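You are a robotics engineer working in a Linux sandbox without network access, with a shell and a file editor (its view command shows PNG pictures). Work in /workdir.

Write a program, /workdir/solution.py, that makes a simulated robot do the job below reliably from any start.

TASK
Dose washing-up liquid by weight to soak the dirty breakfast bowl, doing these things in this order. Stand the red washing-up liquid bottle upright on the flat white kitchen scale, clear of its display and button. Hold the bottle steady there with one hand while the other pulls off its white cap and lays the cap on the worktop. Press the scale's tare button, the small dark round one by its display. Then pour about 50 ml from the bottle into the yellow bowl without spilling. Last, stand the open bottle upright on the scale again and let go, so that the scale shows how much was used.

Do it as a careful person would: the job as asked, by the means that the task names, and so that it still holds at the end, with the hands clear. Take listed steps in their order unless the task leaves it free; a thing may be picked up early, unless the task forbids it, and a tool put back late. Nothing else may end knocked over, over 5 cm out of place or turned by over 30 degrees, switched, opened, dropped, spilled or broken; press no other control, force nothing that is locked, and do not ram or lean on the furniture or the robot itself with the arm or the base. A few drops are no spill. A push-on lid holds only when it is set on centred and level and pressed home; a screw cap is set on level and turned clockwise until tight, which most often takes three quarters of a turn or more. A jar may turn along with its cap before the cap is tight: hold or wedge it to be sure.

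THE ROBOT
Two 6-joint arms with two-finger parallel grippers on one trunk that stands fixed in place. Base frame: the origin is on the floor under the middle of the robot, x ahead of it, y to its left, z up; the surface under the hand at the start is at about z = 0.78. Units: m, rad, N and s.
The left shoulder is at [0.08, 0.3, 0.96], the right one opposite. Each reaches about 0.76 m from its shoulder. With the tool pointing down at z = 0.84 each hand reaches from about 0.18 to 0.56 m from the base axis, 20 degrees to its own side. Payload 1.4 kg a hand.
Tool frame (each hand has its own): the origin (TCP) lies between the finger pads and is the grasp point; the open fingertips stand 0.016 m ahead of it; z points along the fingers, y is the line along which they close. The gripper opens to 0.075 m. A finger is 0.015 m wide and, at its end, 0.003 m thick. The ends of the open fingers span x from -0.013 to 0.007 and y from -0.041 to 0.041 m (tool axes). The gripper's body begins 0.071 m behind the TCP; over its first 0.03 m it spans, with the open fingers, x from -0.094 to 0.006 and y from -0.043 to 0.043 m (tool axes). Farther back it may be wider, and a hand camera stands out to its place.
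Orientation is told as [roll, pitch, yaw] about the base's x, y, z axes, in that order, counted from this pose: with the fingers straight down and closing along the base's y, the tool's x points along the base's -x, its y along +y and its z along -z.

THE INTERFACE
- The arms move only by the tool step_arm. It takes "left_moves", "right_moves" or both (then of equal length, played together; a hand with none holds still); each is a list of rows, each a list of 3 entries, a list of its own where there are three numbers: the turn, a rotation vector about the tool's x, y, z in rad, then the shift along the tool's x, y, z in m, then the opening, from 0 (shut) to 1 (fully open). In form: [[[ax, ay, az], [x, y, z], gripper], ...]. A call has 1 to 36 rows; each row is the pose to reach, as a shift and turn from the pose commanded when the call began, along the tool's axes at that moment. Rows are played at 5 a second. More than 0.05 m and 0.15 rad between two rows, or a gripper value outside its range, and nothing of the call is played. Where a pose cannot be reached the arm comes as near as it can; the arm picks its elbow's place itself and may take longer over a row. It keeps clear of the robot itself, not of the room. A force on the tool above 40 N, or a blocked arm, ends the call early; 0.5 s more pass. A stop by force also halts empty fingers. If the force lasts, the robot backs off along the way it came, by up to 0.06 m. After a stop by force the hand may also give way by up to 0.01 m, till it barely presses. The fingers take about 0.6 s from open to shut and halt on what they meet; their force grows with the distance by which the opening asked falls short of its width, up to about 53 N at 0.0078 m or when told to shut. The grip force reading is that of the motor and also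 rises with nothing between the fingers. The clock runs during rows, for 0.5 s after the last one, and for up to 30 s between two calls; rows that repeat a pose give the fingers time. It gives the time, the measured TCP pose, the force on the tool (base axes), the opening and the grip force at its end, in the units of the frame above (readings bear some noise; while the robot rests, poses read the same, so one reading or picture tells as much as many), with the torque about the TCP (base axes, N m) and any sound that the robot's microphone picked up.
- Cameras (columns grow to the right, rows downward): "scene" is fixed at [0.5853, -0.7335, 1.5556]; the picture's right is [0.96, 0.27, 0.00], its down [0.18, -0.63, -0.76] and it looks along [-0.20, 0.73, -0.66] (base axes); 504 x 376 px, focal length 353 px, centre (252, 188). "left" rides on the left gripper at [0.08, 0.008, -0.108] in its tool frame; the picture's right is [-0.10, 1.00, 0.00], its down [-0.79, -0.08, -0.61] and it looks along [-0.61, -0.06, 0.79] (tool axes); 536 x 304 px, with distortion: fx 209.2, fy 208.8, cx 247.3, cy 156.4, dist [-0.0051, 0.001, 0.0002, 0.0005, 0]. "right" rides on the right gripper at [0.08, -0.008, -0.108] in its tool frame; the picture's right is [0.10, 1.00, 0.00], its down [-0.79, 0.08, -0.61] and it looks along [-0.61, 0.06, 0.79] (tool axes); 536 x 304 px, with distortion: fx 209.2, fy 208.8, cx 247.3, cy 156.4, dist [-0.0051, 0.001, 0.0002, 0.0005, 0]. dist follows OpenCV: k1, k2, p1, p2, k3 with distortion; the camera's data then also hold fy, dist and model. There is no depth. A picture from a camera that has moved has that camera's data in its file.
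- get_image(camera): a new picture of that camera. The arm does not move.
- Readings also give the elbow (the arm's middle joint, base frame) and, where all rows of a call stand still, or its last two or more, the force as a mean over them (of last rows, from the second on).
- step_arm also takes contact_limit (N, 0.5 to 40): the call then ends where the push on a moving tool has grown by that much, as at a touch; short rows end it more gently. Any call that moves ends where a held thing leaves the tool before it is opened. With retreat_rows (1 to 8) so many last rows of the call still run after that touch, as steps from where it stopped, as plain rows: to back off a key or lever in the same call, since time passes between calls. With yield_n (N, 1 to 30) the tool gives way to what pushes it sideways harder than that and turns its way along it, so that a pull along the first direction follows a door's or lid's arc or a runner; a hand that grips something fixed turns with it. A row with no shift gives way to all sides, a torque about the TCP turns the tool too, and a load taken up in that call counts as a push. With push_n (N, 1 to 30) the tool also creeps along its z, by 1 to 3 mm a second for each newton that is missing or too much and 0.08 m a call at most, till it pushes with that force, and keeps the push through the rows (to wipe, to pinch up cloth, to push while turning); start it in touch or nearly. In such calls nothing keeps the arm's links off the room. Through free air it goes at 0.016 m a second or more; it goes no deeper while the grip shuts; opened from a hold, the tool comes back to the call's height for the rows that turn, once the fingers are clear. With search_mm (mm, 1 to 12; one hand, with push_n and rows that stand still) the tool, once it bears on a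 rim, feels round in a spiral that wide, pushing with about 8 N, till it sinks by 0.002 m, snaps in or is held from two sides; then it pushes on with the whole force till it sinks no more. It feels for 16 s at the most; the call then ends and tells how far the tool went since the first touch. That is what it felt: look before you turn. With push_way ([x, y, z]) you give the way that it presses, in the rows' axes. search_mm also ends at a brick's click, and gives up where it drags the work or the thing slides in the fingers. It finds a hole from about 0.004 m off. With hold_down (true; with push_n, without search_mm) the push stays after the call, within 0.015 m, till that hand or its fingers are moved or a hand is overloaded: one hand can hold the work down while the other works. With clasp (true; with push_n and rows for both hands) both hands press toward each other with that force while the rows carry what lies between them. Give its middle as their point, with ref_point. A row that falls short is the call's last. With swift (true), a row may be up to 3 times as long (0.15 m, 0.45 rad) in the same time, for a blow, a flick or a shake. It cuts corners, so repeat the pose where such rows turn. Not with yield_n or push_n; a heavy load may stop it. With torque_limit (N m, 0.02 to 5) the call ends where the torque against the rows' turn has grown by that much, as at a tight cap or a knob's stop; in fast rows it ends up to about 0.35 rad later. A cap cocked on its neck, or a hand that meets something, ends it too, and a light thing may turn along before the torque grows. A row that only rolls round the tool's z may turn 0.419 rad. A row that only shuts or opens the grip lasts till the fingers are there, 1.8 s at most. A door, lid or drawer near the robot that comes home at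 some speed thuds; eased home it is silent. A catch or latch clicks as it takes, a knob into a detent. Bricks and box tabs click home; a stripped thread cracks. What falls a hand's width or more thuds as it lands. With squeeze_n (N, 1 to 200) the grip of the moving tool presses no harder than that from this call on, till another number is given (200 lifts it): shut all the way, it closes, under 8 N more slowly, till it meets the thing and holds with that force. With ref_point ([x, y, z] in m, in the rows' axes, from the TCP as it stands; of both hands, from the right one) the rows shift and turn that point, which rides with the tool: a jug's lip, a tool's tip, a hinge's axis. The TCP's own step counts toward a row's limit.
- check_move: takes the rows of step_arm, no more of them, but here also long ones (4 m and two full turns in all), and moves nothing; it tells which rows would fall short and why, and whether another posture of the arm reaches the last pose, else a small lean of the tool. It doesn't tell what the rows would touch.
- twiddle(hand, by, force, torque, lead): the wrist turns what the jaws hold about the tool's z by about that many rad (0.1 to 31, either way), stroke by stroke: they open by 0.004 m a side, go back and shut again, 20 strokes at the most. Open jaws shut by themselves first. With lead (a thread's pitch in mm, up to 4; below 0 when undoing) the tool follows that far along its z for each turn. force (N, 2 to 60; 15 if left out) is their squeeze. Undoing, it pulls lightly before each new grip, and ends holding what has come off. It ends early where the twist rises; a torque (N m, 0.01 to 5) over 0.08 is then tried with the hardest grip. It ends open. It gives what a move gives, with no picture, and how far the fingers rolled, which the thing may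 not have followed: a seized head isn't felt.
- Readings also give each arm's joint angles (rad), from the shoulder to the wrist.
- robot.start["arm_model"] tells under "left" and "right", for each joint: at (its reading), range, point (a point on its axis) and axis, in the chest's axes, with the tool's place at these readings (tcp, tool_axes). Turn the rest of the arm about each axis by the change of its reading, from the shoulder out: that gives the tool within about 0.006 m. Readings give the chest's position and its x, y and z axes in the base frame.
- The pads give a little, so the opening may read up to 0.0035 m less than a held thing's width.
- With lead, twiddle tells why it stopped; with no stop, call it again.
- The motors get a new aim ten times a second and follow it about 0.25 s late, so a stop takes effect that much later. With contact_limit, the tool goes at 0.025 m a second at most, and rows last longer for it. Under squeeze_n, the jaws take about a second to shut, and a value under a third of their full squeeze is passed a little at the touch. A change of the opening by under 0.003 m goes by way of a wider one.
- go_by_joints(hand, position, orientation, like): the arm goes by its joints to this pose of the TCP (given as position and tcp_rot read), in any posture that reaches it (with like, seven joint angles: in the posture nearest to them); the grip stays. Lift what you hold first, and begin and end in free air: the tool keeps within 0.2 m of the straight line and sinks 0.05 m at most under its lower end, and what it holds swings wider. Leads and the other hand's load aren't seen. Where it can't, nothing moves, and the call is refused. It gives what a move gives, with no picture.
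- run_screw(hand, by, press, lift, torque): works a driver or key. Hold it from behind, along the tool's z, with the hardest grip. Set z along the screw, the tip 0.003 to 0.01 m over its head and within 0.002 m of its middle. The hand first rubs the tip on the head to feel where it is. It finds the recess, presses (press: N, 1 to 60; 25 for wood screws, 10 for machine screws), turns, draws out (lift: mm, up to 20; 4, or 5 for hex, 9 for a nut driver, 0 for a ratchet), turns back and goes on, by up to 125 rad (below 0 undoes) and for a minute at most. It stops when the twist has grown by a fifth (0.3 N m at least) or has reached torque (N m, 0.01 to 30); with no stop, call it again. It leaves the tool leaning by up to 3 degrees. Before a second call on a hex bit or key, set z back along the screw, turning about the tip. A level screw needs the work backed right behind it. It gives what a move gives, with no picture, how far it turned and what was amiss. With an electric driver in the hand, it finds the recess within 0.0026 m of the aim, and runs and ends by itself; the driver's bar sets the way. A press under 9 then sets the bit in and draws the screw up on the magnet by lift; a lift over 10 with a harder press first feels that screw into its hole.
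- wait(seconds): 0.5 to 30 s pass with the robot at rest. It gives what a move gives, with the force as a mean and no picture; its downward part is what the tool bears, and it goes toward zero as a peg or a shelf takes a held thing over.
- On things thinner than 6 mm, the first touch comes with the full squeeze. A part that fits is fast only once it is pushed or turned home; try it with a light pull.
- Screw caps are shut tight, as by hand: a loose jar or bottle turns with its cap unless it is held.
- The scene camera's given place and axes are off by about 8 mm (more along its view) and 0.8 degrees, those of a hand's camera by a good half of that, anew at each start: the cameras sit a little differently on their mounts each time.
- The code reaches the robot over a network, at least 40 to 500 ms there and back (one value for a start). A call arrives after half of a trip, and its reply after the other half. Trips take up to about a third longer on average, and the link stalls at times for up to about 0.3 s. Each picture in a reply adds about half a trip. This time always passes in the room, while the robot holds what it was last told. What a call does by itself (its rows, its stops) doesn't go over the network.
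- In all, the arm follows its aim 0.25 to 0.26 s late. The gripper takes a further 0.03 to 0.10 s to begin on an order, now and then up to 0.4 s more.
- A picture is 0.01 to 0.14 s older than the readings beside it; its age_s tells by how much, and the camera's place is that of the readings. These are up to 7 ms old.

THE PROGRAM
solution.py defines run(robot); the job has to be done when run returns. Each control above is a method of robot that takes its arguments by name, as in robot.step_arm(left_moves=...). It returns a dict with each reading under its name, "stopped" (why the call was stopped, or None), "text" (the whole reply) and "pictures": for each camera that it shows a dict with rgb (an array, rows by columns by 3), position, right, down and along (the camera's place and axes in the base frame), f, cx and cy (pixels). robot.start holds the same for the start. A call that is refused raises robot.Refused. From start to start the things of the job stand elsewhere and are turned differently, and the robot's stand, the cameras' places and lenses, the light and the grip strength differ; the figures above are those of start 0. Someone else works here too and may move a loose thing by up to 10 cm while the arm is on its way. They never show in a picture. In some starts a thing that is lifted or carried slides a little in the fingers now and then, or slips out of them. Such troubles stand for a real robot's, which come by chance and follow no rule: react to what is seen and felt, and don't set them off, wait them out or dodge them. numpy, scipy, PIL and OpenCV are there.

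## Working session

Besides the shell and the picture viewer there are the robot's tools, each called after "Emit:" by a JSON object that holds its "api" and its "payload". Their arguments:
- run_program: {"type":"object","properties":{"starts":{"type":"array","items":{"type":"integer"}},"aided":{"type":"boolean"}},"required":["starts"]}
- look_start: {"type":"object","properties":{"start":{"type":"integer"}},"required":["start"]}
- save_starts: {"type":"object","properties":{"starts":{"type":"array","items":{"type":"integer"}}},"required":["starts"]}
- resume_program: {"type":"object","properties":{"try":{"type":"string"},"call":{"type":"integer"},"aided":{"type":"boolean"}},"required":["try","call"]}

Start 0 reads:
time_s: 0.0
left_position: [0.3074, 0.3023, 0.8867]
left_tcp_rot: [0.004, -0.009, 0.0]
left_contact_force: [-1.0, -0.1, 0.3]
left_wrist_torque: [0.01, -0.02, 0.0]
left_finger_gap: 0.0747
left_finger_force: 0.1
left_joint angles: [-0.005, 0.134, 0.0, 2.059, 0.939, 1.574, -0.005]
left_elbow: [0.1149, 0.2997, 1.2228]
right_position: [0.3994, -0.2997, 0.8861]
right_tcp_rot: [-0.005, -0.012, 0.009]
right_contact_force: [0.7, 0.4, -0.3]
right_wrist_torque: [-0.04, -0.01, 0.02]
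right_finger_gap: 0.0748
right_finger_force: 0.0
right_joint angles: [0.003, 0.463, 0.0, 1.627, 1.038, 1.576, -0.005]
right_elbow: [0.1981, -0.2953, 1.1965]
chest position: [-0.0001, 0.0001, 0.9598]
chest axes: [[1.0, 0.0, 0.0], [0.0, 1.0, 0.0], [0.0, 0.0, 1.0]]
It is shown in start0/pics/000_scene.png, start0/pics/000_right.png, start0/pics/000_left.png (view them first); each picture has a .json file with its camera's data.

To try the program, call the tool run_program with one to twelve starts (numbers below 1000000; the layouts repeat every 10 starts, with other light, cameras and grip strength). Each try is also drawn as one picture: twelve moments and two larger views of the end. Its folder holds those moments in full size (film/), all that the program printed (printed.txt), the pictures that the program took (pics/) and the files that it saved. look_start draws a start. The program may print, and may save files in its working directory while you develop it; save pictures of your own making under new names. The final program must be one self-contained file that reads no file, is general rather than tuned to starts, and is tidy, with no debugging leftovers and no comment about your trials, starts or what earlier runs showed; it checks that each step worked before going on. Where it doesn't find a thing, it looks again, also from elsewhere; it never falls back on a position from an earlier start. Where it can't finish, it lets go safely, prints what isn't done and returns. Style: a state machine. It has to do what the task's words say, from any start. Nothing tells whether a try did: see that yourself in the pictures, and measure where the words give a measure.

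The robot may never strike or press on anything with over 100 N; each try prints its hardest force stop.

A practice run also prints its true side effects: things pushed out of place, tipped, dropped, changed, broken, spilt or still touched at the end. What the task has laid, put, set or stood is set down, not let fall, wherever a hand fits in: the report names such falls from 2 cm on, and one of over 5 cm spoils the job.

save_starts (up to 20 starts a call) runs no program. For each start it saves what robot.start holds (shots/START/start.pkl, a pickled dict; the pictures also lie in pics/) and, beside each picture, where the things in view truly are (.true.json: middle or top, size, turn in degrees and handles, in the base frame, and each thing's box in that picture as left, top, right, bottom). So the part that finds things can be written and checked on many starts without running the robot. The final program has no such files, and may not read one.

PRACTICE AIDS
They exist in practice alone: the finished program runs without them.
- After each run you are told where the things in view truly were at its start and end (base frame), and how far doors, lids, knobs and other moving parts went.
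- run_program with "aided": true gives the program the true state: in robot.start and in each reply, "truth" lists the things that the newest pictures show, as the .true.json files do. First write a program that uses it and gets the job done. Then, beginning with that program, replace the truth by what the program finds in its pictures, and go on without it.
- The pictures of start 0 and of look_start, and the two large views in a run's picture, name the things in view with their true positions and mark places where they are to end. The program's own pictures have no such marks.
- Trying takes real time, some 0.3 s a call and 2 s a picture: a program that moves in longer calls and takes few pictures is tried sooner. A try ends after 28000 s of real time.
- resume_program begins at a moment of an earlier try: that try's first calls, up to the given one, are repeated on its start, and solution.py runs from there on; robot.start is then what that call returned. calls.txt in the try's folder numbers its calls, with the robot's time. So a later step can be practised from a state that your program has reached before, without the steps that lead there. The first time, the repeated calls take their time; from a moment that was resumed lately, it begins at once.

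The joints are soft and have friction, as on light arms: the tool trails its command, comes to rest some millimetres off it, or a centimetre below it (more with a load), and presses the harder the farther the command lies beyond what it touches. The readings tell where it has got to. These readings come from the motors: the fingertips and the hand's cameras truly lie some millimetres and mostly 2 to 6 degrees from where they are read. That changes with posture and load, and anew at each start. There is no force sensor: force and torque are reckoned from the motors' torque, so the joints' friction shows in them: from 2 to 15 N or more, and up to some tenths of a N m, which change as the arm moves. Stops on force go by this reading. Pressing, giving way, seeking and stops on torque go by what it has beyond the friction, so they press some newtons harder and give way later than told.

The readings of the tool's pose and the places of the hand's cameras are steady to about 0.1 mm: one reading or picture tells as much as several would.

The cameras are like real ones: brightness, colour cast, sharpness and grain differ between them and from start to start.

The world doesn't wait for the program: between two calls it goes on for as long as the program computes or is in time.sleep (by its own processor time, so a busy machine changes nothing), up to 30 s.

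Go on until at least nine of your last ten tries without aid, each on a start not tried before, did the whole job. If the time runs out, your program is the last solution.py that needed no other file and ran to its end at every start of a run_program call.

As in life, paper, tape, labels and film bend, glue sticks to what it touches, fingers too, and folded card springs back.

```bash
cd /workdir && ls -laR . | head -50 && cat start0/pics/*.json && nproc && free -g && python3 -c "import sys; print(sys.version)" && pip list 2>/dev/null
```

```text
.:
total 16
drwxr-xr-x  4 agent agent 4096 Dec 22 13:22 .
drwxr-xr-x 22 root  root  4096 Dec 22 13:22 ..
drwxr-xr-x  2 agent agent 4096 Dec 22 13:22 pics
drwxr-xr-x  3 agent agent 4096 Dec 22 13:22 start0

./pics:
total 8
drwxr-xr-x 2 agent agent 4096 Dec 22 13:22 .
drwxr-xr-x 4 agent agent 4096 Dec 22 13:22 ..

./start0:
total 12
drwxr-xr-x 3 agent agent 4096 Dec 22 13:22 .
drwxr-xr-x 4 agent agent 4096 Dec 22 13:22 ..
drwxr-xr-x 2 agent agent 4096 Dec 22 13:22 pics

./start0/pics:
total 700
drwxr-xr-x 2 agent agent   4096 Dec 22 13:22 .
drwxr-xr-x 3 agent agent   4096 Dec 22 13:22 ..
-rw-r--r-- 1 agent agent    273 Jan  1  1970 000_left.json
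-rw-r--r-- 1 agent agent 190519 Jan  1  1970 000_left.png
-rw-r--r-- 1 agent agent    275 Jan  1  1970 000_right.json
-rw-r--r-- 1 agent agent 190399 Jan  1  1970 000_right.png
-rw-r--r-- 1 agent agent    196 Jan  1  1970 000_scene.json
-rw-r--r-- 1 agent agent 311256 Jan  1  1970 000_scene.png
{"position": [0.227, 0.3097, 0.9935], "right": [0.0968, 0.9953, 0.0052], "down": [0.782, -0.0793, 0.6182], "along": [0.6157, -0.0558, -0.786], "f": 209.2, "cx": 247.3, "cy": 156.4, "fy": 208.8, "dist": [-0.0051, 0.001, 0.0002, 0.0005, 0], "model": "radial", "age_s": 0.042}{"position": [0.3183, -0.3077, 0.9931], "right": [-0.1069, 0.9943, -0.0057], "down": [0.7782, 0.0873, 0.6219], "along": [0.6189, 0.062, -0.783], "f": 209.2, "cx": 247.3, "cy": 156.4, "fy": 208.8, "dist": [-0.0051, 0.001, 0.0002, 0.0005, 0], "model": "radial", "age_s": 0.029}{"position": [0.5853, -0.7335, 1.5556], "right": [0.9631, 0.269, 0.0], "down": [0.1762, -0.631, -0.7555], "along": [-0.2032, 0.7277, -0.6551], "f": 352.8, "cx": 252.0, "cy": 188.0, "age_s": 0.067}2
               total        used        free      shared  buff/cache   available
Mem:               3           0           3           0           0           3
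Swap:              0           0           0
3.13.15 (main, Aug  5 2026, 12:25:43) [GCC 15.3.0]
```

View /workdir/start0/pics/000_scene.png

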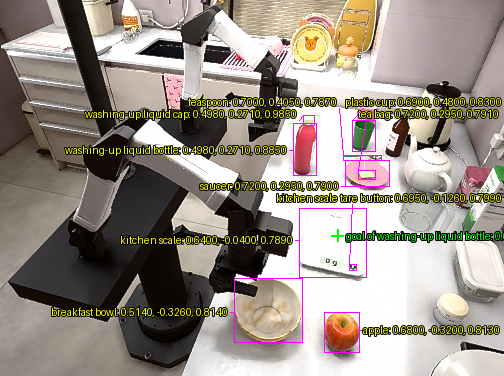

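View /workdir/start0/pics/000_right.png

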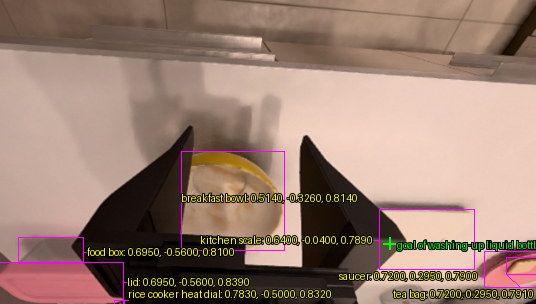

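View /workdir/start0/pics/000_left.png

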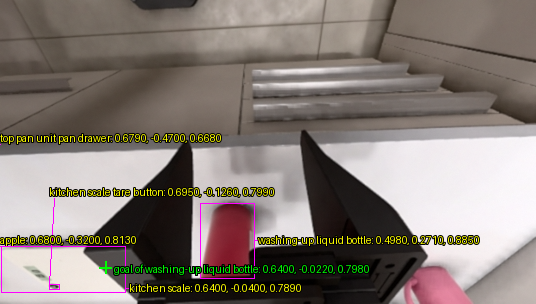

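Emit:
{"api": "save_starts", "payload": {"starts": [0,1,2,3,4,5,6,7,8,9,10,11,12,13,14,15,16,17,18,19]}}

```text
shots/0: start.pkl, pics/000_scene.true.json, pics/000_right.true.json, pics/000_left.true.json
shots/1: start.pkl, pics/000_scene.true.json, pics/000_right.true.json, pics/000_left.true.json
shots/2: start.pkl, pics/000_scene.true.json, pics/000_right.true.json, pics/000_left.true.json
shots/3: start.pkl, pics/000_scene.true.json, pics/000_right.true.json, pics/000_left.true.json
shots/4: start.pkl, pics/000_scene.true.json, pics/000_right.true.json, pics/000_left.true.json
shots/5: start.pkl, pics/000_scene.true.json, pics/000_right.true.json, pics/000_left.true.json
shots/6: start.pkl, pics/000_scene.true.json, pics/000_right.true.json, pics/000_left.true.json
shots/7: start.pkl, pics/000_scene.true.json, pics/000_right.true.json, pics/000_left.true.json
shots/8: start.pkl, pics/000_scene.true.json, pics/000_right.true.json, pics/000_left.true.json
shots/9: start.pkl, pics/000_scene.true.json, pics/000_right.true.json, pics/000_left.true.json
shots/10: start.pkl, pics/000_scene.true.json, pics/000_right.true.json, pics/000_left.true.json
shots/11: start.pkl, pics/000_scene.true.json, pics/000_right.true.json, pics/000_left.true.json
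shots/12: start.pkl, pics/000_scene.true.json, pics/000_right.true.json, pics/000_left.true.json
shots/13: start.pkl, pics/000_scene.true.json, pics/000_right.true.json, pics/000_left.true.json
shots/14: start.pkl, pics/000_scene.true.json, pics/000_right.true.json, pics/000_left.true.json
shots/15: start.pkl, pics/000_scene.true.json, pics/000_right.true.json, pics/000_left.true.json
shots/16: start.pkl, pics/000_scene.true.json, pics/000_right.true.json, pics/000_left.true.json
shots/17: start.pkl, pics/000_scene.true.json, pics/000_right.true.json, pics/000_left.true.json
shots/18: start.pkl, pics/000_scene.true.json, pics/000_right.true.json, pics/000_left.true.json
shots/19: start.pkl, pics/000_scene.true.json, pics/000_right.true.json, pics/000_left.true.json
```

```bash
cd /workdir && ls shots/0 shots/0/pics && cat shots/0/pics/000_scene.true.json && python3 -c "
import pickle
d=pickle.load(open('shots/0/start.pkl','rb'))
for k,v in d.items():
    if k=='pictures':
        for c,p in v.items(): print(c,{a:(b.shape if hasattr(b,'shape') and a=='rgb' else b) for a,b in p.items()})
    else: print(k,repr(v))
"; python3 -c "
import numpy, scipy, cv2, PIL; print(numpy.__version__, scipy.__version__, cv2.__version__, PIL.__version__)
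import importlib
for m in ['matplotlib','sklearn','torch','mujoco','skimage']:
    try: importlib.import_module(m); print(m,'yes')
    except Exception as e: print(m,'no')
"
```

```text
shots/0:
pics
start.pkl

shots/0/pics:
000_left.json
000_left.png
000_left.true.json
000_right.json
000_right.png
000_right.true.json
000_scene.json
000_scene.png
000_scene.true.json
{"time_s": 0.0, "things": [{"name": "washing-up liquid bottle", "centre": [0.498, 0.271, 0.885], "size": [0.066, 0.064, 0.21], "yaw": -137.0, "tilt": 0, "foot_top_z": [0.78, 0.99], "box": [293, 123, 316, 175]}, {"name": "kitchen scale pan", "top": [0.64, -0.022, 0.798], "size": [0.146, 0.14], "yaw": 0.0}, {"name": "kitchen scale tare button", "centre": [0.695, -0.126, 0.799], "handles": [[0.695, -0.126, 0.801]], "moves": "slides", "axis": [0.0, 0.0, -1.0], "now": -0.0, "shut_open": [0.0, 0.002], "box": [349, 264, 356, 270]}, {"name": "breakfast bowl", "centre": [0.514, -0.326, 0.814], "size": [0.15, 0.148, 0.068], "yaw": -119.0, "tilt": 0, "foot_top_z": [0.78, 0.848], "box": [234, 278, 302, 342]}, {"name": "washing-up liquid cap", "centre": [0.498, 0.271, 0.985], "size": [0.034, 0.034, 0.018], "yaw": -137.0, "tilt": 0, "foot_top_z": [0.976, 0.994], "box": [303, 115, 314, 125]}, {"name": "apple", "centre": [0.68, -0.32, 0.813], "size": [0.075, 0.075, 0.065], "yaw": -90.0, "tilt": 0, "foot_top_z": [0.78, 0.845], "box": [324, 312, 359, 352]}, {"name": "kitchen scale", "centre": [0.64, -0.04, 0.789], "size": [0.17, 0.22, 0.018], "yaw": 0.0, "tilt": 0, "foot_top_z": [0.78, 0.798], "box": [299, 208, 366, 277]}, {"name": "top pan unit pan drawer", "centre": [0.679, -0.47, 0.668], "handles": [[0.386, -0.47, 0.73]], "moves": "slides", "axis": [-1.0, 0.0, 0.0], "now": 0.0, "shut_open": [0.0, 0.595]}, {"name": "lid", "centre":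 [0.695, -0.56, 0.839], "size": [0.17, 0.098, 0.017], "yaw": -90.0, "tilt": 0, "foot_top_z": [0.831, 0.848]}, {"name": "food box", "centre": [0.695, -0.56, 0.81], "size": [0.162, 0.09, 0.061], "yaw": -90.0, "tilt": 0, "foot_top_z": [0.78, 0.841]}, {"name": "tea bag", "centre": [0.72, 0.295, 0.791], "corners": [[0.736, 0.32, 0.791], [0.692, 0.304, 0.791], [0.704, 0.27, 0.79], [0.748, 0.286, 0.791]], "top_z": 0.795, "box": [358, 170, 375, 179]}, {"name": "saucer", "centre": [0.72, 0.295, 0.79], "size": [0.15, 0.148, 0.02], "yaw": -90.0, "tilt": 0, "foot_top_z": [0.78, 0.8], "box": [345, 160, 389, 186]}, {"name": "plastic cup", "centre": [0.69, 0.48, 0.83], "size": [0.074, 0.072, 0.1], "yaw": -90.0, "tilt": 0, "foot_top_z": [0.78, 0.88], "box": [352, 120, 375, 151]}, {"name": "rice cooker heat dial", "centre": [0.783, -0.5, 0.832], "handles": [[0.784, -0.5, 0.832]], "moves": "turns", "axis": [-1.0, 0.0, 0.0], "pivot": [0.793, -0.5, 0.832], "now": 210.0, "shut_open": [210.0, 0.0]}, {"name": "teaspoon", "centre": [0.7, 0.405, 0.787], "size": [0.14, 0.029, 0.014], "yaw": 6.0, "tilt": 0, "foot_top_z": [0.78, 0.794], "handles": [[0.681, 0.403, 0.787]], "box": [343, 155, 381, 160]}]}stopped None
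text 'time_s: 0.0\nleft_position: [0.3074, 0.3023, 0.8867]\nleft_tcp_rot: [0.004, -0.009, 0.0]\nleft_contact_force: [-1.0, -0.1, 0.3]\nleft_wrist_torque: [0.01, -0.02, 0.0]\nleft_finger_gap: 0.0747\nleft_finger_force: 0.1\nleft_joint angles: [-0.005, 0.134, 0.0, 2.059, 0.939, 1.574, -0.005]\nleft_elbow: [0.1149, 0.2997, 1.2228]\nright_position: [0.3994, -0.2997, 0.8861]\nright_tcp_rot: [-0.005, -0.012, 0.009]\nright_contact_force: [0.7, 0.4, -0.3]\nright_wrist_torque: [-0.04, -0.01, 0.02]\nright_finger_gap: 0.0748\nright_finger_force: 0.0\nright_joint angles: [0.003, 0.463, 0.0, 1.627, 1.038, 1.576, -0.005]\nright_elbow: [0.1981, -0.2953, 1.1965]\nchest position: [-0.0001, 0.0001, 0.9598]\nchest axes: [[1.0, 0.0, 0.0], [0.0, 1.0, 0.0], [0.0, 0.0, 1.0]]'
time_s 0.0
left_position [0.3074, 0.3023, 0.8867]
left_tcp_rot [0.004, -0.009, 0.0]
left_contact_force [-1.0, -0.1, 0.3]
left_wrist_torque [0.01, -0.02, 0.0]
left_finger_gap 0.0747
left_finger_force 0.1
left_joint angles [-0.005, 0.134, 0.0, 2.059, 0.939, 1.574, -0.005]
left_elbow [0.1149, 0.2997, 1.2228]
right_position [0.3994, -0.2997, 0.8861]
right_tcp_rot [-0.005, -0.012, 0.009]
right_contact_force [0.7, 0.4, -0.3]
right_wrist_torque [-0.04, -0.01, 0.02]
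right_finger_gap 0.0748
right_finger_force 0.0
right_joint angles [0.003, 0.463, 0.0, 1.627, 1.038, 1.576, -0.005]
right_elbow [0.1981, -0.2953, 1.1965]
chest position [-0.0001, 0.0001, 0.9598]
chest axes [[1.0, 0.0, 0.0], [0.0, 1.0, 0.0], [0.0, 0.0, 1.0]]
scene {'position': array([ 0.5853, -0.7335,  1.5556]), 'right': array([0.9631, 0.269 , 0.    ]), 'down': array([ 0.1762, -0.631 , -0.7555]), 'along': array([-0.2032,  0.7277, -0.6551]), 'f': 352.8, 'cx': 252.0, 'cy': 188.0, 'age_s': 0.067, 'rgb': (376, 504, 3)}
right {'position': array([ 0.3183, -0.3077,  0.9931]), 'right': array([-0.1069,  0.9943, -0.0057]), 'down': array([0.7782, 0.0873, 0.6219]), 'along': array([ 0.6189,  0.062 , -0.783 ]), 'f': 209.2, 'cx': 247.3, 'cy': 156.4, 'fy': 208.8, 'dist': array([-0.0051,  0.001 ,  0.0002,  0.0005,  0.    ]), 'model': 'radial', 'age_s': 0.029, 'rgb': (304, 536, 3)}
left {'position': array([0.227 , 0.3097, 0.9935]), 'right': array([0.0968, 0.9953, 0.0052]), 'down': array([ 0.782 , -0.0793,  0.6182]), 'along': array([ 0.6157, -0.0558, -0.786 ]), 'f': 209.2, 'cx': 247.3, 'cy': 156.4, 'fy': 208.8, 'dist': array([-0.0051,  0.001 ,  0.0002,  0.0005,  0.    ]), 'model': 'radial', 'age_s': 0.042, 'rgb': (304, 536, 3)}
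arm_model {'left': {'at': [-0.00559, 0.13474, 0.0, 2.05931, 0.93934, 1.57464, -0.00541], 'range': [[-2.58309, 3.01942], [-1.53589, 2.05949], [0.0, 0.0], [0.03491, 3.05433], [-1.53589, 1.53589], [0.03491, 3.10669], [-2.05949, 2.05949]], 'point': [[0.06, 0.3, -0.0409], [0.08, 0.3001, 0.0], [0.08, 0.3001, 0.0], [0.1155, 0.3003, 0.2616], [0.3494, 0.3016, 0.1673], [0.3895, 0.3018, 0.0936], [0.3503, 0.3018, 0.058]], 'axis': [[0.0, 0.0, -1.0], [-0.0056, 1.0, 0.0], [0.0, 0.0, 0.0], [-0.0056, 1.0, 0.0], [-0.0056, 1.0, 0.0], [1.0, 0.0056, 0.0081], [-0.0081, -0.0039, 1.0]], 'slides': [False, False, False, False, False, False, False], 'tcp': [0.3074, 0.3023, -0.0733], 'tool_axes': [[-1.0, -0.0001, -0.0081], [-0.0002, 1.0, 0.0039], [0.0081, 0.0039, -1.0]]}, 'right': {'at': [0.00384, 0.46321, 0.0, 1.62647, 1.03934, 1.57621, -0.00541], 'range': [[-2.58309, 3.01942], [-1.53589, 2.05949], [0.0, 0.0], [0.03491, 3.05433], [-1.53589, 1.53589], [0.03491, 3.10669], [-2.05949, 2.05949]], 'point': [[0.06, -0.3, -0.0409], [0.08, -0.2999, 0.0], [0.08, -0.2999, 0.0], [0.1979, -0.2994, 0.2362], [0.4405, -0.2985, 0.1668], [0.4809, -0.2984, 0.0933], [0.4418, -0.2987, 0.0575]], 'axis': [[0.0, 0.0, 1.0], [-0.0038, 1.0, 0.0], [0.0, 0.0, 0.0], [-0.0038, 1.0, 0.0], [-0.0038, 1.0, 0.0], [-0.9999, -0.0038, -0.0127], [0.0127, -0.0053, -0.9999]], 'slides': [False, False, False, False, False, False, False], 'tcp': [0.3995, -0.2998, -0.074], 'tool_axes': [[-0.9999, -0.0093, -0.0127], [-0.0092, 0.9999, -0.0054], [0.0127, -0.0053, -0.9999]]}}
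2.3.5 1.16.1 4.12.0 12.3.0
matplotlib no
sklearn no
torch no
mujoco yes
skimage no
```

```bash
cd /workdir && mkdir -p dev && cat > dev/overview.py <<'E'
import pickle, json, numpy as np, cv2
ims=[]
for s in range(20):
    d=pickle.load(open(f'shots/{s}/start.pkl','rb'))
    t=json.load(open(f'shots/{s}/pics/000_scene.true.json'))['things']
    print('== start',s,'L',d['left_position'],'R',d['right_position'],'chest',d['chest position'],'cam',d['pictures']['scene']['position'],d['pictures']['scene']['f'], d['pictures']['left']['f'])
    for o in t:
        if s<10 or 'bottle' in o['name'] or 'scale' in o['name']:
            print('   ',o['name'],o.get('centre',o.get('top')),o.get('size'),o.get('yaw'))
    im=d['pictures']['scene']['rgb'].copy()
    cv2.putText(im,str(s),(5,20),0,0.7,(255,255,0),2)
    ims.append(im)
for k in range(0,20,6):
    g=ims[k:k+6]
    while len(g)<6: g.append(np.zeros_like(ims[0]))
    cv2.imwrite(f'dev/ov{k}.png',np.vstack([np.hstack(g[:3]),np.hstack(g[3:])])[:,:,::-1])
E
python3 dev/overview.py
```

```text
== start 0 L [0.3074, 0.3023, 0.8867] R [0.3994, -0.2997, 0.8861] chest [-0.0001, 0.0001, 0.9598] cam [ 0.5853 -0.7335  1.5556] 352.8 209.2
    washing-up liquid bottle [0.498, 0.271, 0.885] [0.066, 0.064, 0.21] -137.0
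    kitchen scale pan [0.64, -0.022, 0.798] [0.146, 0.14] 0.0
    kitchen scale tare button [0.695, -0.126, 0.799] None None
    breakfast bowl [0.514, -0.326, 0.814] [0.15, 0.148, 0.068] -119.0
    washing-up liquid cap [0.498, 0.271, 0.985] [0.034, 0.034, 0.018] -137.0
    apple [0.68, -0.32, 0.813] [0.075, 0.075, 0.065] -90.0
    kitchen scale [0.64, -0.04, 0.789] [0.17, 0.22, 0.018] 0.0
    top pan unit pan drawer [0.679, -0.47, 0.668] None None
    lid [0.695, -0.56, 0.839] [0.17, 0.098, 0.017] -90.0
    food box [0.695, -0.56, 0.81] [0.162, 0.09, 0.061] -90.0
    tea bag [0.72, 0.295, 0.791] None None
    saucer [0.72, 0.295, 0.79] [0.15, 0.148, 0.02] -90.0
    plastic cup [0.69, 0.48, 0.83] [0.074, 0.072, 0.1] -90.0
    rice cooker heat dial [0.783, -0.5, 0.832] None None
    teaspoon [0.7, 0.405, 0.787] [0.14, 0.029, 0.014] 6.0
== start 1 L [0.4971, 0.3023, 0.8877] R [0.397, -0.2976, 0.8841] chest [0.0, 0.0001, 0.9601] cam [0.3746 0.6199 1.5624] 382.1 209.2
    washing-up liquid bottle [0.398, 0.266, 0.885] [0.066, 0.064, 0.21] 131.0
    kitchen scale pan [0.54, -0.022, 0.798] [0.146, 0.14] 0.0
    breakfast bowl [0.335, -0.252, 0.814] [0.15, 0.148, 0.068] -2.0
    washing-up liquid cap [0.398, 0.266, 0.985] [0.034, 0.034, 0.018] 131.0
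    tea bag [0.62, 0.295, 0.791] None None
    saucer [0.62, 0.295, 0.79] [0.15, 0.148, 0.02] -90.0
    teaspoon [0.6, 0.405, 0.787] [0.14, 0.029, 0.014] 6.0
    apple [0.58, -0.32, 0.813] [0.075, 0.075, 0.065] -90.0
    plastic cup [0.59, 0.48, 0.83] [0.074, 0.072, 0.1] -90.0
    chocolate syrup bottle [0.715, 0.47, 0.86] [0.058, 0.058, 0.16] 0.0
    kitchen scale [0.54, -0.04, 0.789] [0.17, 0.22, 0.018] 0.0
    teapot [0.805, 0.31, 0.839] [0.253, 0.14, 0.119] -65.0
    teapot lid [0.807, 0.307, 0.909] [0.086, 0.086, 0.04] -65.0
    lid [0.595, -0.56, 0.839] [0.17, 0.098, 0.017] -90.0
    food box [0.595, -0.56, 0.81] [0.162, 0.09, 0.061] -90.0
    measuring jug [0.78, 0.1, 0.852] [0.173, 0.12, 0.145] -60.0
== start 2 L [0.2777, 0.5778, 0.8861] R [0.3982, -0.3028, 0.8845] chest [-0.0001, -0.0, 0.96] cam [ 0.5896 -0.6989  1.5017] 362.4 209.2
    washing-up liquid bottle [0.436, 0.319, 0.885] [0.066, 0.064, 0.21] 62.0
    kitchen scale pan [0.59, 0.028, 0.798] [0.146, 0.14] 0.0
    kitchen scale tare button [0.645, -0.076, 0.799] None None
    breakfast bowl [0.487, -0.276, 0.814] [0.15, 0.148, 0.068] 77.0
    apple [0.63, -0.27, 0.813] [0.075, 0.075, 0.065] -90.0
    washing-up liquid cap [0.436, 0.319, 0.985] [0.034, 0.034, 0.018] 62.0
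    lid [0.645, -0.51, 0.839] [0.17, 0.098, 0.017] -90.0
    food box [0.645, -0.51, 0.81] [0.162, 0.09, 0.061] -90.0
    plastic cup [0.64, 0.53, 0.83] [0.074, 0.072, 0.1] -90.0
    kitchen scale [0.59, 0.01, 0.789] [0.17, 0.22, 0.018] 0.0
    mug [0.65, 0.69, 0.827] [0.116, 0.078, 0.095] -100.0
    top cutlery unit drawer [0.629, 0.583, 0.668] None None
    teaspoon [0.65, 0.455, 0.787] [0.14, 0.029, 0.014] 6.0
    yellow bear plate [0.359, 0.999, 0.987] [0.191, 0.186, 0.022] 0.0
== start 3 L [0.3078, 0.2975, 0.8865] R [0.3984, -0.3003, 0.8858] chest [0.0001, -0.0001, 0.9602] cam [ 0.1947 -0.6947  1.9404] 466.0 209.2
    washing-up liquid bottle [0.45, 0.284, 0.885] [0.066, 0.064, 0.21] -15.0
    kitchen scale pan [0.54, 0.028, 0.798] [0.146, 0.14] 0.0
    kitchen scale tare button [0.595, -0.076, 0.799] None None
    breakfast bowl [0.424, -0.259, 0.814] [0.15, 0.148, 0.068] -176.0
    washing-up liquid cap [0.45, 0.284, 0.985] [0.034, 0.034, 0.018] -15.0
    apple [0.58, -0.27, 0.813] [0.075, 0.075, 0.065] -90.0
    lid [0.595, -0.51, 0.839] [0.17, 0.098, 0.017] -90.0
    food box [0.595, -0.51, 0.81] [0.162, 0.09, 0.061] -90.0
    rice cooker heat dial [0.683, -0.45, 0.832] None None
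    tea bag [0.62, 0.345, 0.791] None None
    saucer [0.62, 0.345, 0.79] [0.15, 0.148, 0.02] -90.0
    kitchen scale [0.54, 0.01, 0.789] [0.17, 0.22, 0.018] 0.0
    teaspoon [0.6, 0.455, 0.787] [0.14, 0.029, 0.014] 6.0
    plastic cup [0.59, 0.53, 0.83] [0.074, 0.072, 0.1] -90.0
    rice cooker [0.813, -0.45, 0.875] [0.3, 0.236, 0.19] -90.0
== start 4 L [0.3062, 0.3022, 0.8847] R [0.3966, -0.3029, 0.8844] chest [-0.0001, 0.0001, 0.9599] cam [0.4246 0.6448 1.5243] 434.2 209.2
    washing-up liquid bottle [0.476, 0.284, 0.885] [0.066, 0.064, 0.21] -67.0
    kitchen scale pan [0.64, 0.028, 0.798] [0.146, 0.14] 0.0
    kitchen scale tare button [0.695, -0.076, 0.799] None None
    breakfast bowl [0.436, -0.183, 0.814] [0.15, 0.148, 0.068] 100.0
    washing-up liquid cap [0.476, 0.284, 0.985] [0.034, 0.034, 0.018] -67.0
    apple [0.68, -0.27, 0.813] [0.075, 0.075, 0.065] -90.0
    lid [0.695, -0.51, 0.839] [0.17, 0.098, 0.017] -90.0
    food box [0.695, -0.51, 0.81] [0.162, 0.09, 0.061] -90.0
    top pan unit pan drawer [0.679, -0.42, 0.668] None None
    kitchen scale [0.64, 0.01, 0.789] [0.17, 0.22, 0.018] 0.0
    rice cooker heat dial [0.783, -0.45, 0.832] None None
    tea bag [0.72, 0.345, 0.791] None None
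    saucer [0.72, 0.345, 0.79] [0.15, 0.148, 0.02] -90.0
== start 5 L [0.3064, 0.3001, 0.8847] R [0.3934, -0.2979, 0.8843] chest [-0.0, 0.0001, 0.96] cam [ 0.3155 -1.0046  1.6856] 516.5 209.2
    washing-up liquid bottle [0.485, 0.211, 0.885] [0.066, 0.064, 0.21] -136.0
    kitchen scale pan [0.64, -0.022, 0.798] [0.146, 0.14] 0.0
    kitchen scale tare button [0.695, -0.126, 0.799] None None
    breakfast bowl [0.54, -0.287, 0.814] [0.15, 0.148, 0.068] -84.0
    washing-up liquid cap [0.485, 0.211, 0.985] [0.034, 0.034, 0.018] -136.0
    apple [0.68, -0.32, 0.813] [0.075, 0.075, 0.065] -90.0
    kitchen scale [0.64, -0.04, 0.789] [0.17, 0.22, 0.018] 0.0
    top pan unit pan drawer [0.679, -0.47, 0.668] None None
    lid [0.695, -0.56, 0.839] [0.17, 0.098, 0.017] -90.0
    food box [0.695, -0.56, 0.81] [0.162, 0.09, 0.061] -90.0
    tea bag [0.72, 0.295, 0.791] None None
    saucer [0.72, 0.295, 0.79] [0.15, 0.148, 0.02] -90.0
    plastic cup [0.69, 0.48, 0.83] [0.074, 0.072, 0.1] -90.0
    teaspoon [0.7, 0.405, 0.787] [0.14, 0.029, 0.014] 6.0
    rice cooker heat dial [0.783, -0.5, 0.832] None None
== start 6 L [0.3068, 0.3004, 0.8859] R [0.3973, -0.2996, 0.8854] chest [0.0001, 0.0, 0.9598] cam [0.1941 0.8212 1.8101] 516.5 209.2
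    washing-up liquid bottle [0.471, 0.287, 0.885] [0.066, 0.064, 0.21] 136.0
    kitchen scale pan [0.54, 0.028, 0.798] [0.146, 0.14] 0.0
    kitchen scale tare button [0.595, -0.076, 0.799] None None
    breakfast bowl [0.448, -0.214, 0.814] [0.15, 0.148, 0.068] -6.0
    washing-up liquid cap [0.471, 0.287, 0.985] [0.034, 0.034, 0.018] 136.0
    apple [0.58, -0.27, 0.813] [0.075, 0.075, 0.065] -90.0
    lid [0.595, -0.51, 0.839] [0.17, 0.098, 0.017] -90.0
    food box [0.595, -0.51, 0.81] [0.162, 0.09, 0.061] -90.0
    rice cooker heat dial [0.683, -0.45, 0.832] None None
    tea bag [0.62, 0.345, 0.791] None None
    saucer [0.62, 0.345, 0.79] [0.15, 0.148, 0.02] -90.0
    kitchen scale [0.54, 0.01, 0.789] [0.17, 0.22, 0.018] 0.0
    plastic cup [0.59, 0.53, 0.83] [0.074, 0.072, 0.1] -90.0
    rice cooker [0.813, -0.45, 0.875] [0.3, 0.236, 0.19] -90.0
== start 7 L [0.499, 0.301, 0.8893] R [0.3971, -0.2973, 0.8842] chest [0.0, 0.0, 0.9599] cam [ 0.2399 -0.5129  1.6896] 339.5 209.2
    washing-up liquid bottle [0.403, 0.222, 0.885] [0.066, 0.064, 0.21] 36.0
    kitchen scale pan [0.59, 0.028, 0.798] [0.146, 0.14] 0.0
    kitchen scale tare button [0.645, -0.076, 0.799] None None
    breakfast bowl [0.482, -0.293, 0.814] [0.15, 0.148, 0.068] -103.0
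    washing-up liquid cap [0.403, 0.222, 0.985] [0.034, 0.034, 0.018] 36.0
    tea bag [0.67, 0.345, 0.791] None None
    saucer [0.67, 0.345, 0.79] [0.15, 0.148, 0.02] -90.0
    apple [0.63, -0.27, 0.813] [0.075, 0.075, 0.065] -90.0
    teaspoon [0.65, 0.455, 0.787] [0.14, 0.029, 0.014] 6.0
    plastic cup [0.64, 0.53, 0.83] [0.074, 0.072, 0.1] -90.0
    kitchen scale [0.59, 0.01, 0.789] [0.17, 0.22, 0.018] 0.0
    lid [0.645, -0.51, 0.839] [0.17, 0.098, 0.017] -90.0
    food box [0.645, -0.51, 0.81] [0.162, 0.09, 0.061] -90.0
    syrup pump [0.751, 0.52, 0.967] None None
    chocolate syrup bottle [0.765, 0.52, 0.86] [0.058, 0.058, 0.16] 0.0
    measuring jug [0.83, 0.15, 0.852] [0.173, 0.12, 0.145] -60.0
== start 8 L [0.2643, 0.5874, 0.8863] R [0.3995, -0.3012, 0.8841] chest [-0.0, 0.0001, 0.96] cam [0.1579 0.7459 1.6704] 323.5 209.2
    washing-up liquid bottle [0.444, 0.301, 0.885] [0.066, 0.064, 0.21] -97.0
    kitchen scale pan [0.59, 0.078, 0.798] [0.146, 0.14] 0.0
    kitchen scale tare button [0.645, -0.026, 0.799] None None
    breakfast bowl [0.436, -0.174, 0.814] [0.15, 0.148, 0.068] 144.0
    apple [0.63, -0.22, 0.813] [0.075, 0.075, 0.065] -90.0
    lid [0.645, -0.46, 0.839] [0.17, 0.098, 0.017] -90.0
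    food box [0.645, -0.46, 0.81] [0.162, 0.09, 0.061] -90.0
    washing-up liquid cap [0.444, 0.301, 0.985] [0.034, 0.034, 0.018] -97.0
    rice cooker heat dial [0.733, -0.4, 0.832] None None
    plastic cup [0.64, 0.58, 0.83] [0.074, 0.072, 0.1] -90.0
    kitchen scale [0.59, 0.06, 0.789] [0.17, 0.22, 0.018] 0.0
    teaspoon [0.65, 0.505, 0.787] [0.14, 0.029, 0.014] 6.0
    top cutlery unit drawer [0.629, 0.633, 0.668] None None
    mug [0.65, 0.74, 0.827] [0.116, 0.078, 0.095] -100.0
== start 9 L [0.3974, 0.3021, 0.8846] R [0.3979, -0.3034, 0.8845] chest [0.0001, -0.0, 0.9601] cam [ 0.3574 -1.2117  2.1208] 516.5 209.2
    washing-up liquid bottle [0.558, 0.229, 0.885] [0.066, 0.064, 0.21] 62.0
    kitchen scale pan [0.64, -0.022, 0.798] [0.146, 0.14] 0.0
    kitchen scale tare button [0.695, -0.126, 0.799] None None
    breakfast bowl [0.488, -0.33, 0.814] [0.15, 0.148, 0.068] -16.0
    washing-up liquid cap [0.558, 0.229, 0.985] [0.034, 0.034, 0.018] 62.0
    apple [0.68, -0.32, 0.813] [0.075, 0.075, 0.065] -90.0
    tea bag [0.72, 0.295, 0.791] None None
    saucer [0.72, 0.295, 0.79] [0.15, 0.148, 0.02] -90.0
    plastic cup [0.69, 0.48, 0.83] [0.074, 0.072, 0.1] -90.0
    teaspoon [0.7, 0.405, 0.787] [0.14, 0.029, 0.014] 6.0
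    kitchen scale [0.64, -0.04, 0.789] [0.17, 0.22, 0.018] 0.0
    lid [0.695, -0.56, 0.839] [0.17, 0.098, 0.017] -90.0
    food box [0.695, -0.56, 0.81] [0.162, 0.09, 0.061] -90.0
    rice cooker heat dial [0.783, -0.5, 0.832] None None
    syrup pump [0.801, 0.47, 0.967] None None
== start 10 L [0.3071, 0.3022, 0.885] R [0.3993, -0.2974, 0.8847] chest [0.0001, 0.0002, 0.9601] cam [ 0.1426 -0.4711  1.706 ] 338.2 209.2
    washing-up liquid bottle [0.498, 0.271, 0.885] [0.066, 0.064, 0.21] -137.0
    kitchen scale pan [0.64, -0.022, 0.798] [0.146, 0.14] 0.0
    kitchen scale tare button [0.695, -0.126, 0.799] None None
    kitchen scale [0.64, -0.04, 0.789] [0.17, 0.22, 0.018] 0.0
== start 11 L [0.4965, 0.3036, 0.886] R [0.3967, -0.3019, 0.884] chest [0.0, -0.0001, 0.9602] cam [ 0.4513 -0.6614  1.5227] 380.1 209.2
    washing-up liquid bottle [0.398, 0.266, 0.885] [0.066, 0.064, 0.21] 131.0
    kitchen scale pan [0.54, -0.022, 0.798] [0.146, 0.14] 0.0
    kitchen scale tare button [0.595, -0.126, 0.799] None None
    chocolate syrup bottle [0.715, 0.47, 0.86] [0.058, 0.058, 0.16] 0.0
    kitchen scale [0.54, -0.04, 0.789] [0.17, 0.22, 0.018] 0.0
== start 12 L [0.2766, 0.5792, 0.8882] R [0.3983, -0.3005, 0.8858] chest [-0.0001, -0.0001, 0.9601] cam [0.0759 0.5777 1.7697] 484.6 209.2
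    washing-up liquid bottle [0.436, 0.319, 0.885] [0.066, 0.064, 0.21] 62.0
    kitchen scale pan [0.59, 0.028, 0.798] [0.146, 0.14] 0.0
    kitchen scale [0.59, 0.01, 0.789] [0.17, 0.22, 0.018] 0.0
== start 13 L [0.3075, 0.2992, 0.8854] R [0.3982, -0.2971, 0.8844] chest [0.0001, 0.0, 0.96] cam [ 0.4905 -0.6474  1.5169] 345.1 209.2
    washing-up liquid bottle [0.45, 0.284, 0.885] [0.066, 0.064, 0.21] -15.0
    kitchen scale pan [0.54, 0.028, 0.798] [0.146, 0.14] 0.0
    kitchen scale tare button [0.595, -0.076, 0.799] None None
    kitchen scale [0.54, 0.01, 0.789] [0.17, 0.22, 0.018] 0.0
== start 14 L [0.3062, 0.3028, 0.8859] R [0.3977, -0.3, 0.8853] chest [-0.0001, 0.0001, 0.9599] cam [0.2674 0.6069 1.5403] 436.9 209.2
    washing-up liquid bottle [0.476, 0.284, 0.885] [0.066, 0.064, 0.21] -67.0
    kitchen scale pan [0.64, 0.028, 0.798] [0.146, 0.14] 0.0
    kitchen scale tare button [0.695, -0.076, 0.799] None None
    kitchen scale [0.64, 0.01, 0.789] [0.17, 0.22, 0.018] 0.0
== start 15 L [0.3053, 0.3001, 0.8843] R [0.3932, -0.2981, 0.8842] chest [0.0, -0.0, 0.9599] cam [0.4024 0.8665 1.7845] 516.5 209.2
    washing-up liquid bottle [0.485, 0.211, 0.885] [0.066, 0.064, 0.21] -136.0
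    kitchen scale pan [0.64, -0.022, 0.798] [0.146, 0.14] 0.0
    kitchen scale tare button [0.695, -0.126, 0.799] None None
    kitchen scale [0.64, -0.04, 0.789] [0.17, 0.22, 0.018] 0.0
== start 16 L [0.3067, 0.2995, 0.8844] R [0.3965, -0.303, 0.8842] chest [0.0, 0.0, 0.96] cam [0.3573 0.654  1.4919] 423.0 209.2
    washing-up liquid bottle [0.471, 0.287, 0.885] [0.066, 0.064, 0.21] 136.0
    kitchen scale pan [0.54, 0.028, 0.798] [0.146, 0.14] 0.0
    kitchen scale tare button [0.595, -0.076, 0.799] None None
    kitchen scale [0.54, 0.01, 0.789] [0.17, 0.22, 0.018] 0.0
== start 17 L [0.4986, 0.2994, 0.8937] R [0.3968, -0.3031, 0.8844] chest [0.0001, -0.0001, 0.9601] cam [ 0.557  -0.6833  1.5369] 358.6 209.2
    washing-up liquid bottle [0.403, 0.222, 0.885] [0.066, 0.064, 0.21] 36.0
    kitchen scale pan [0.59, 0.028, 0.798] [0.146, 0.14] 0.0
    kitchen scale tare button [0.645, -0.076, 0.799] None None
    kitchen scale [0.59, 0.01, 0.789] [0.17, 0.22, 0.018] 0.0
    chocolate syrup bottle [0.765, 0.52, 0.86] [0.058, 0.058, 0.16] 0.0
== start 18 L [0.2624, 0.5886, 0.8873] R [0.3999, -0.301, 0.8845] chest [0.0001, 0.0, 0.9601] cam [0.3986 0.9144 1.5346] 516.5 209.2
    washing-up liquid bottle [0.444, 0.301, 0.885] [0.066, 0.064, 0.21] -97.0
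    kitchen scale pan [0.59, 0.078, 0.798] [0.146, 0.14] 0.0
    kitchen scale tare button [0.645, -0.026, 0.799] None None
    kitchen scale [0.59, 0.06, 0.789] [0.17, 0.22, 0.018] 0.0
== start 19 L [0.3976, 0.2996, 0.8848] R [0.398, -0.3018, 0.8846] chest [0.0002, -0.0001, 0.9602] cam [-0.0257 -0.5666  1.9817] 493.2 209.2
    washing-up liquid bottle [0.558, 0.229, 0.885] [0.066, 0.064, 0.21] 62.0
    kitchen scale pan [0.64, -0.022, 0.798] [0.146, 0.14] 0.0
    kitchen scale tare button [0.695, -0.126, 0.799] None None
    kitchen scale [0.64, -0.04, 0.789] [0.17, 0.22, 0.018] 0.0
```

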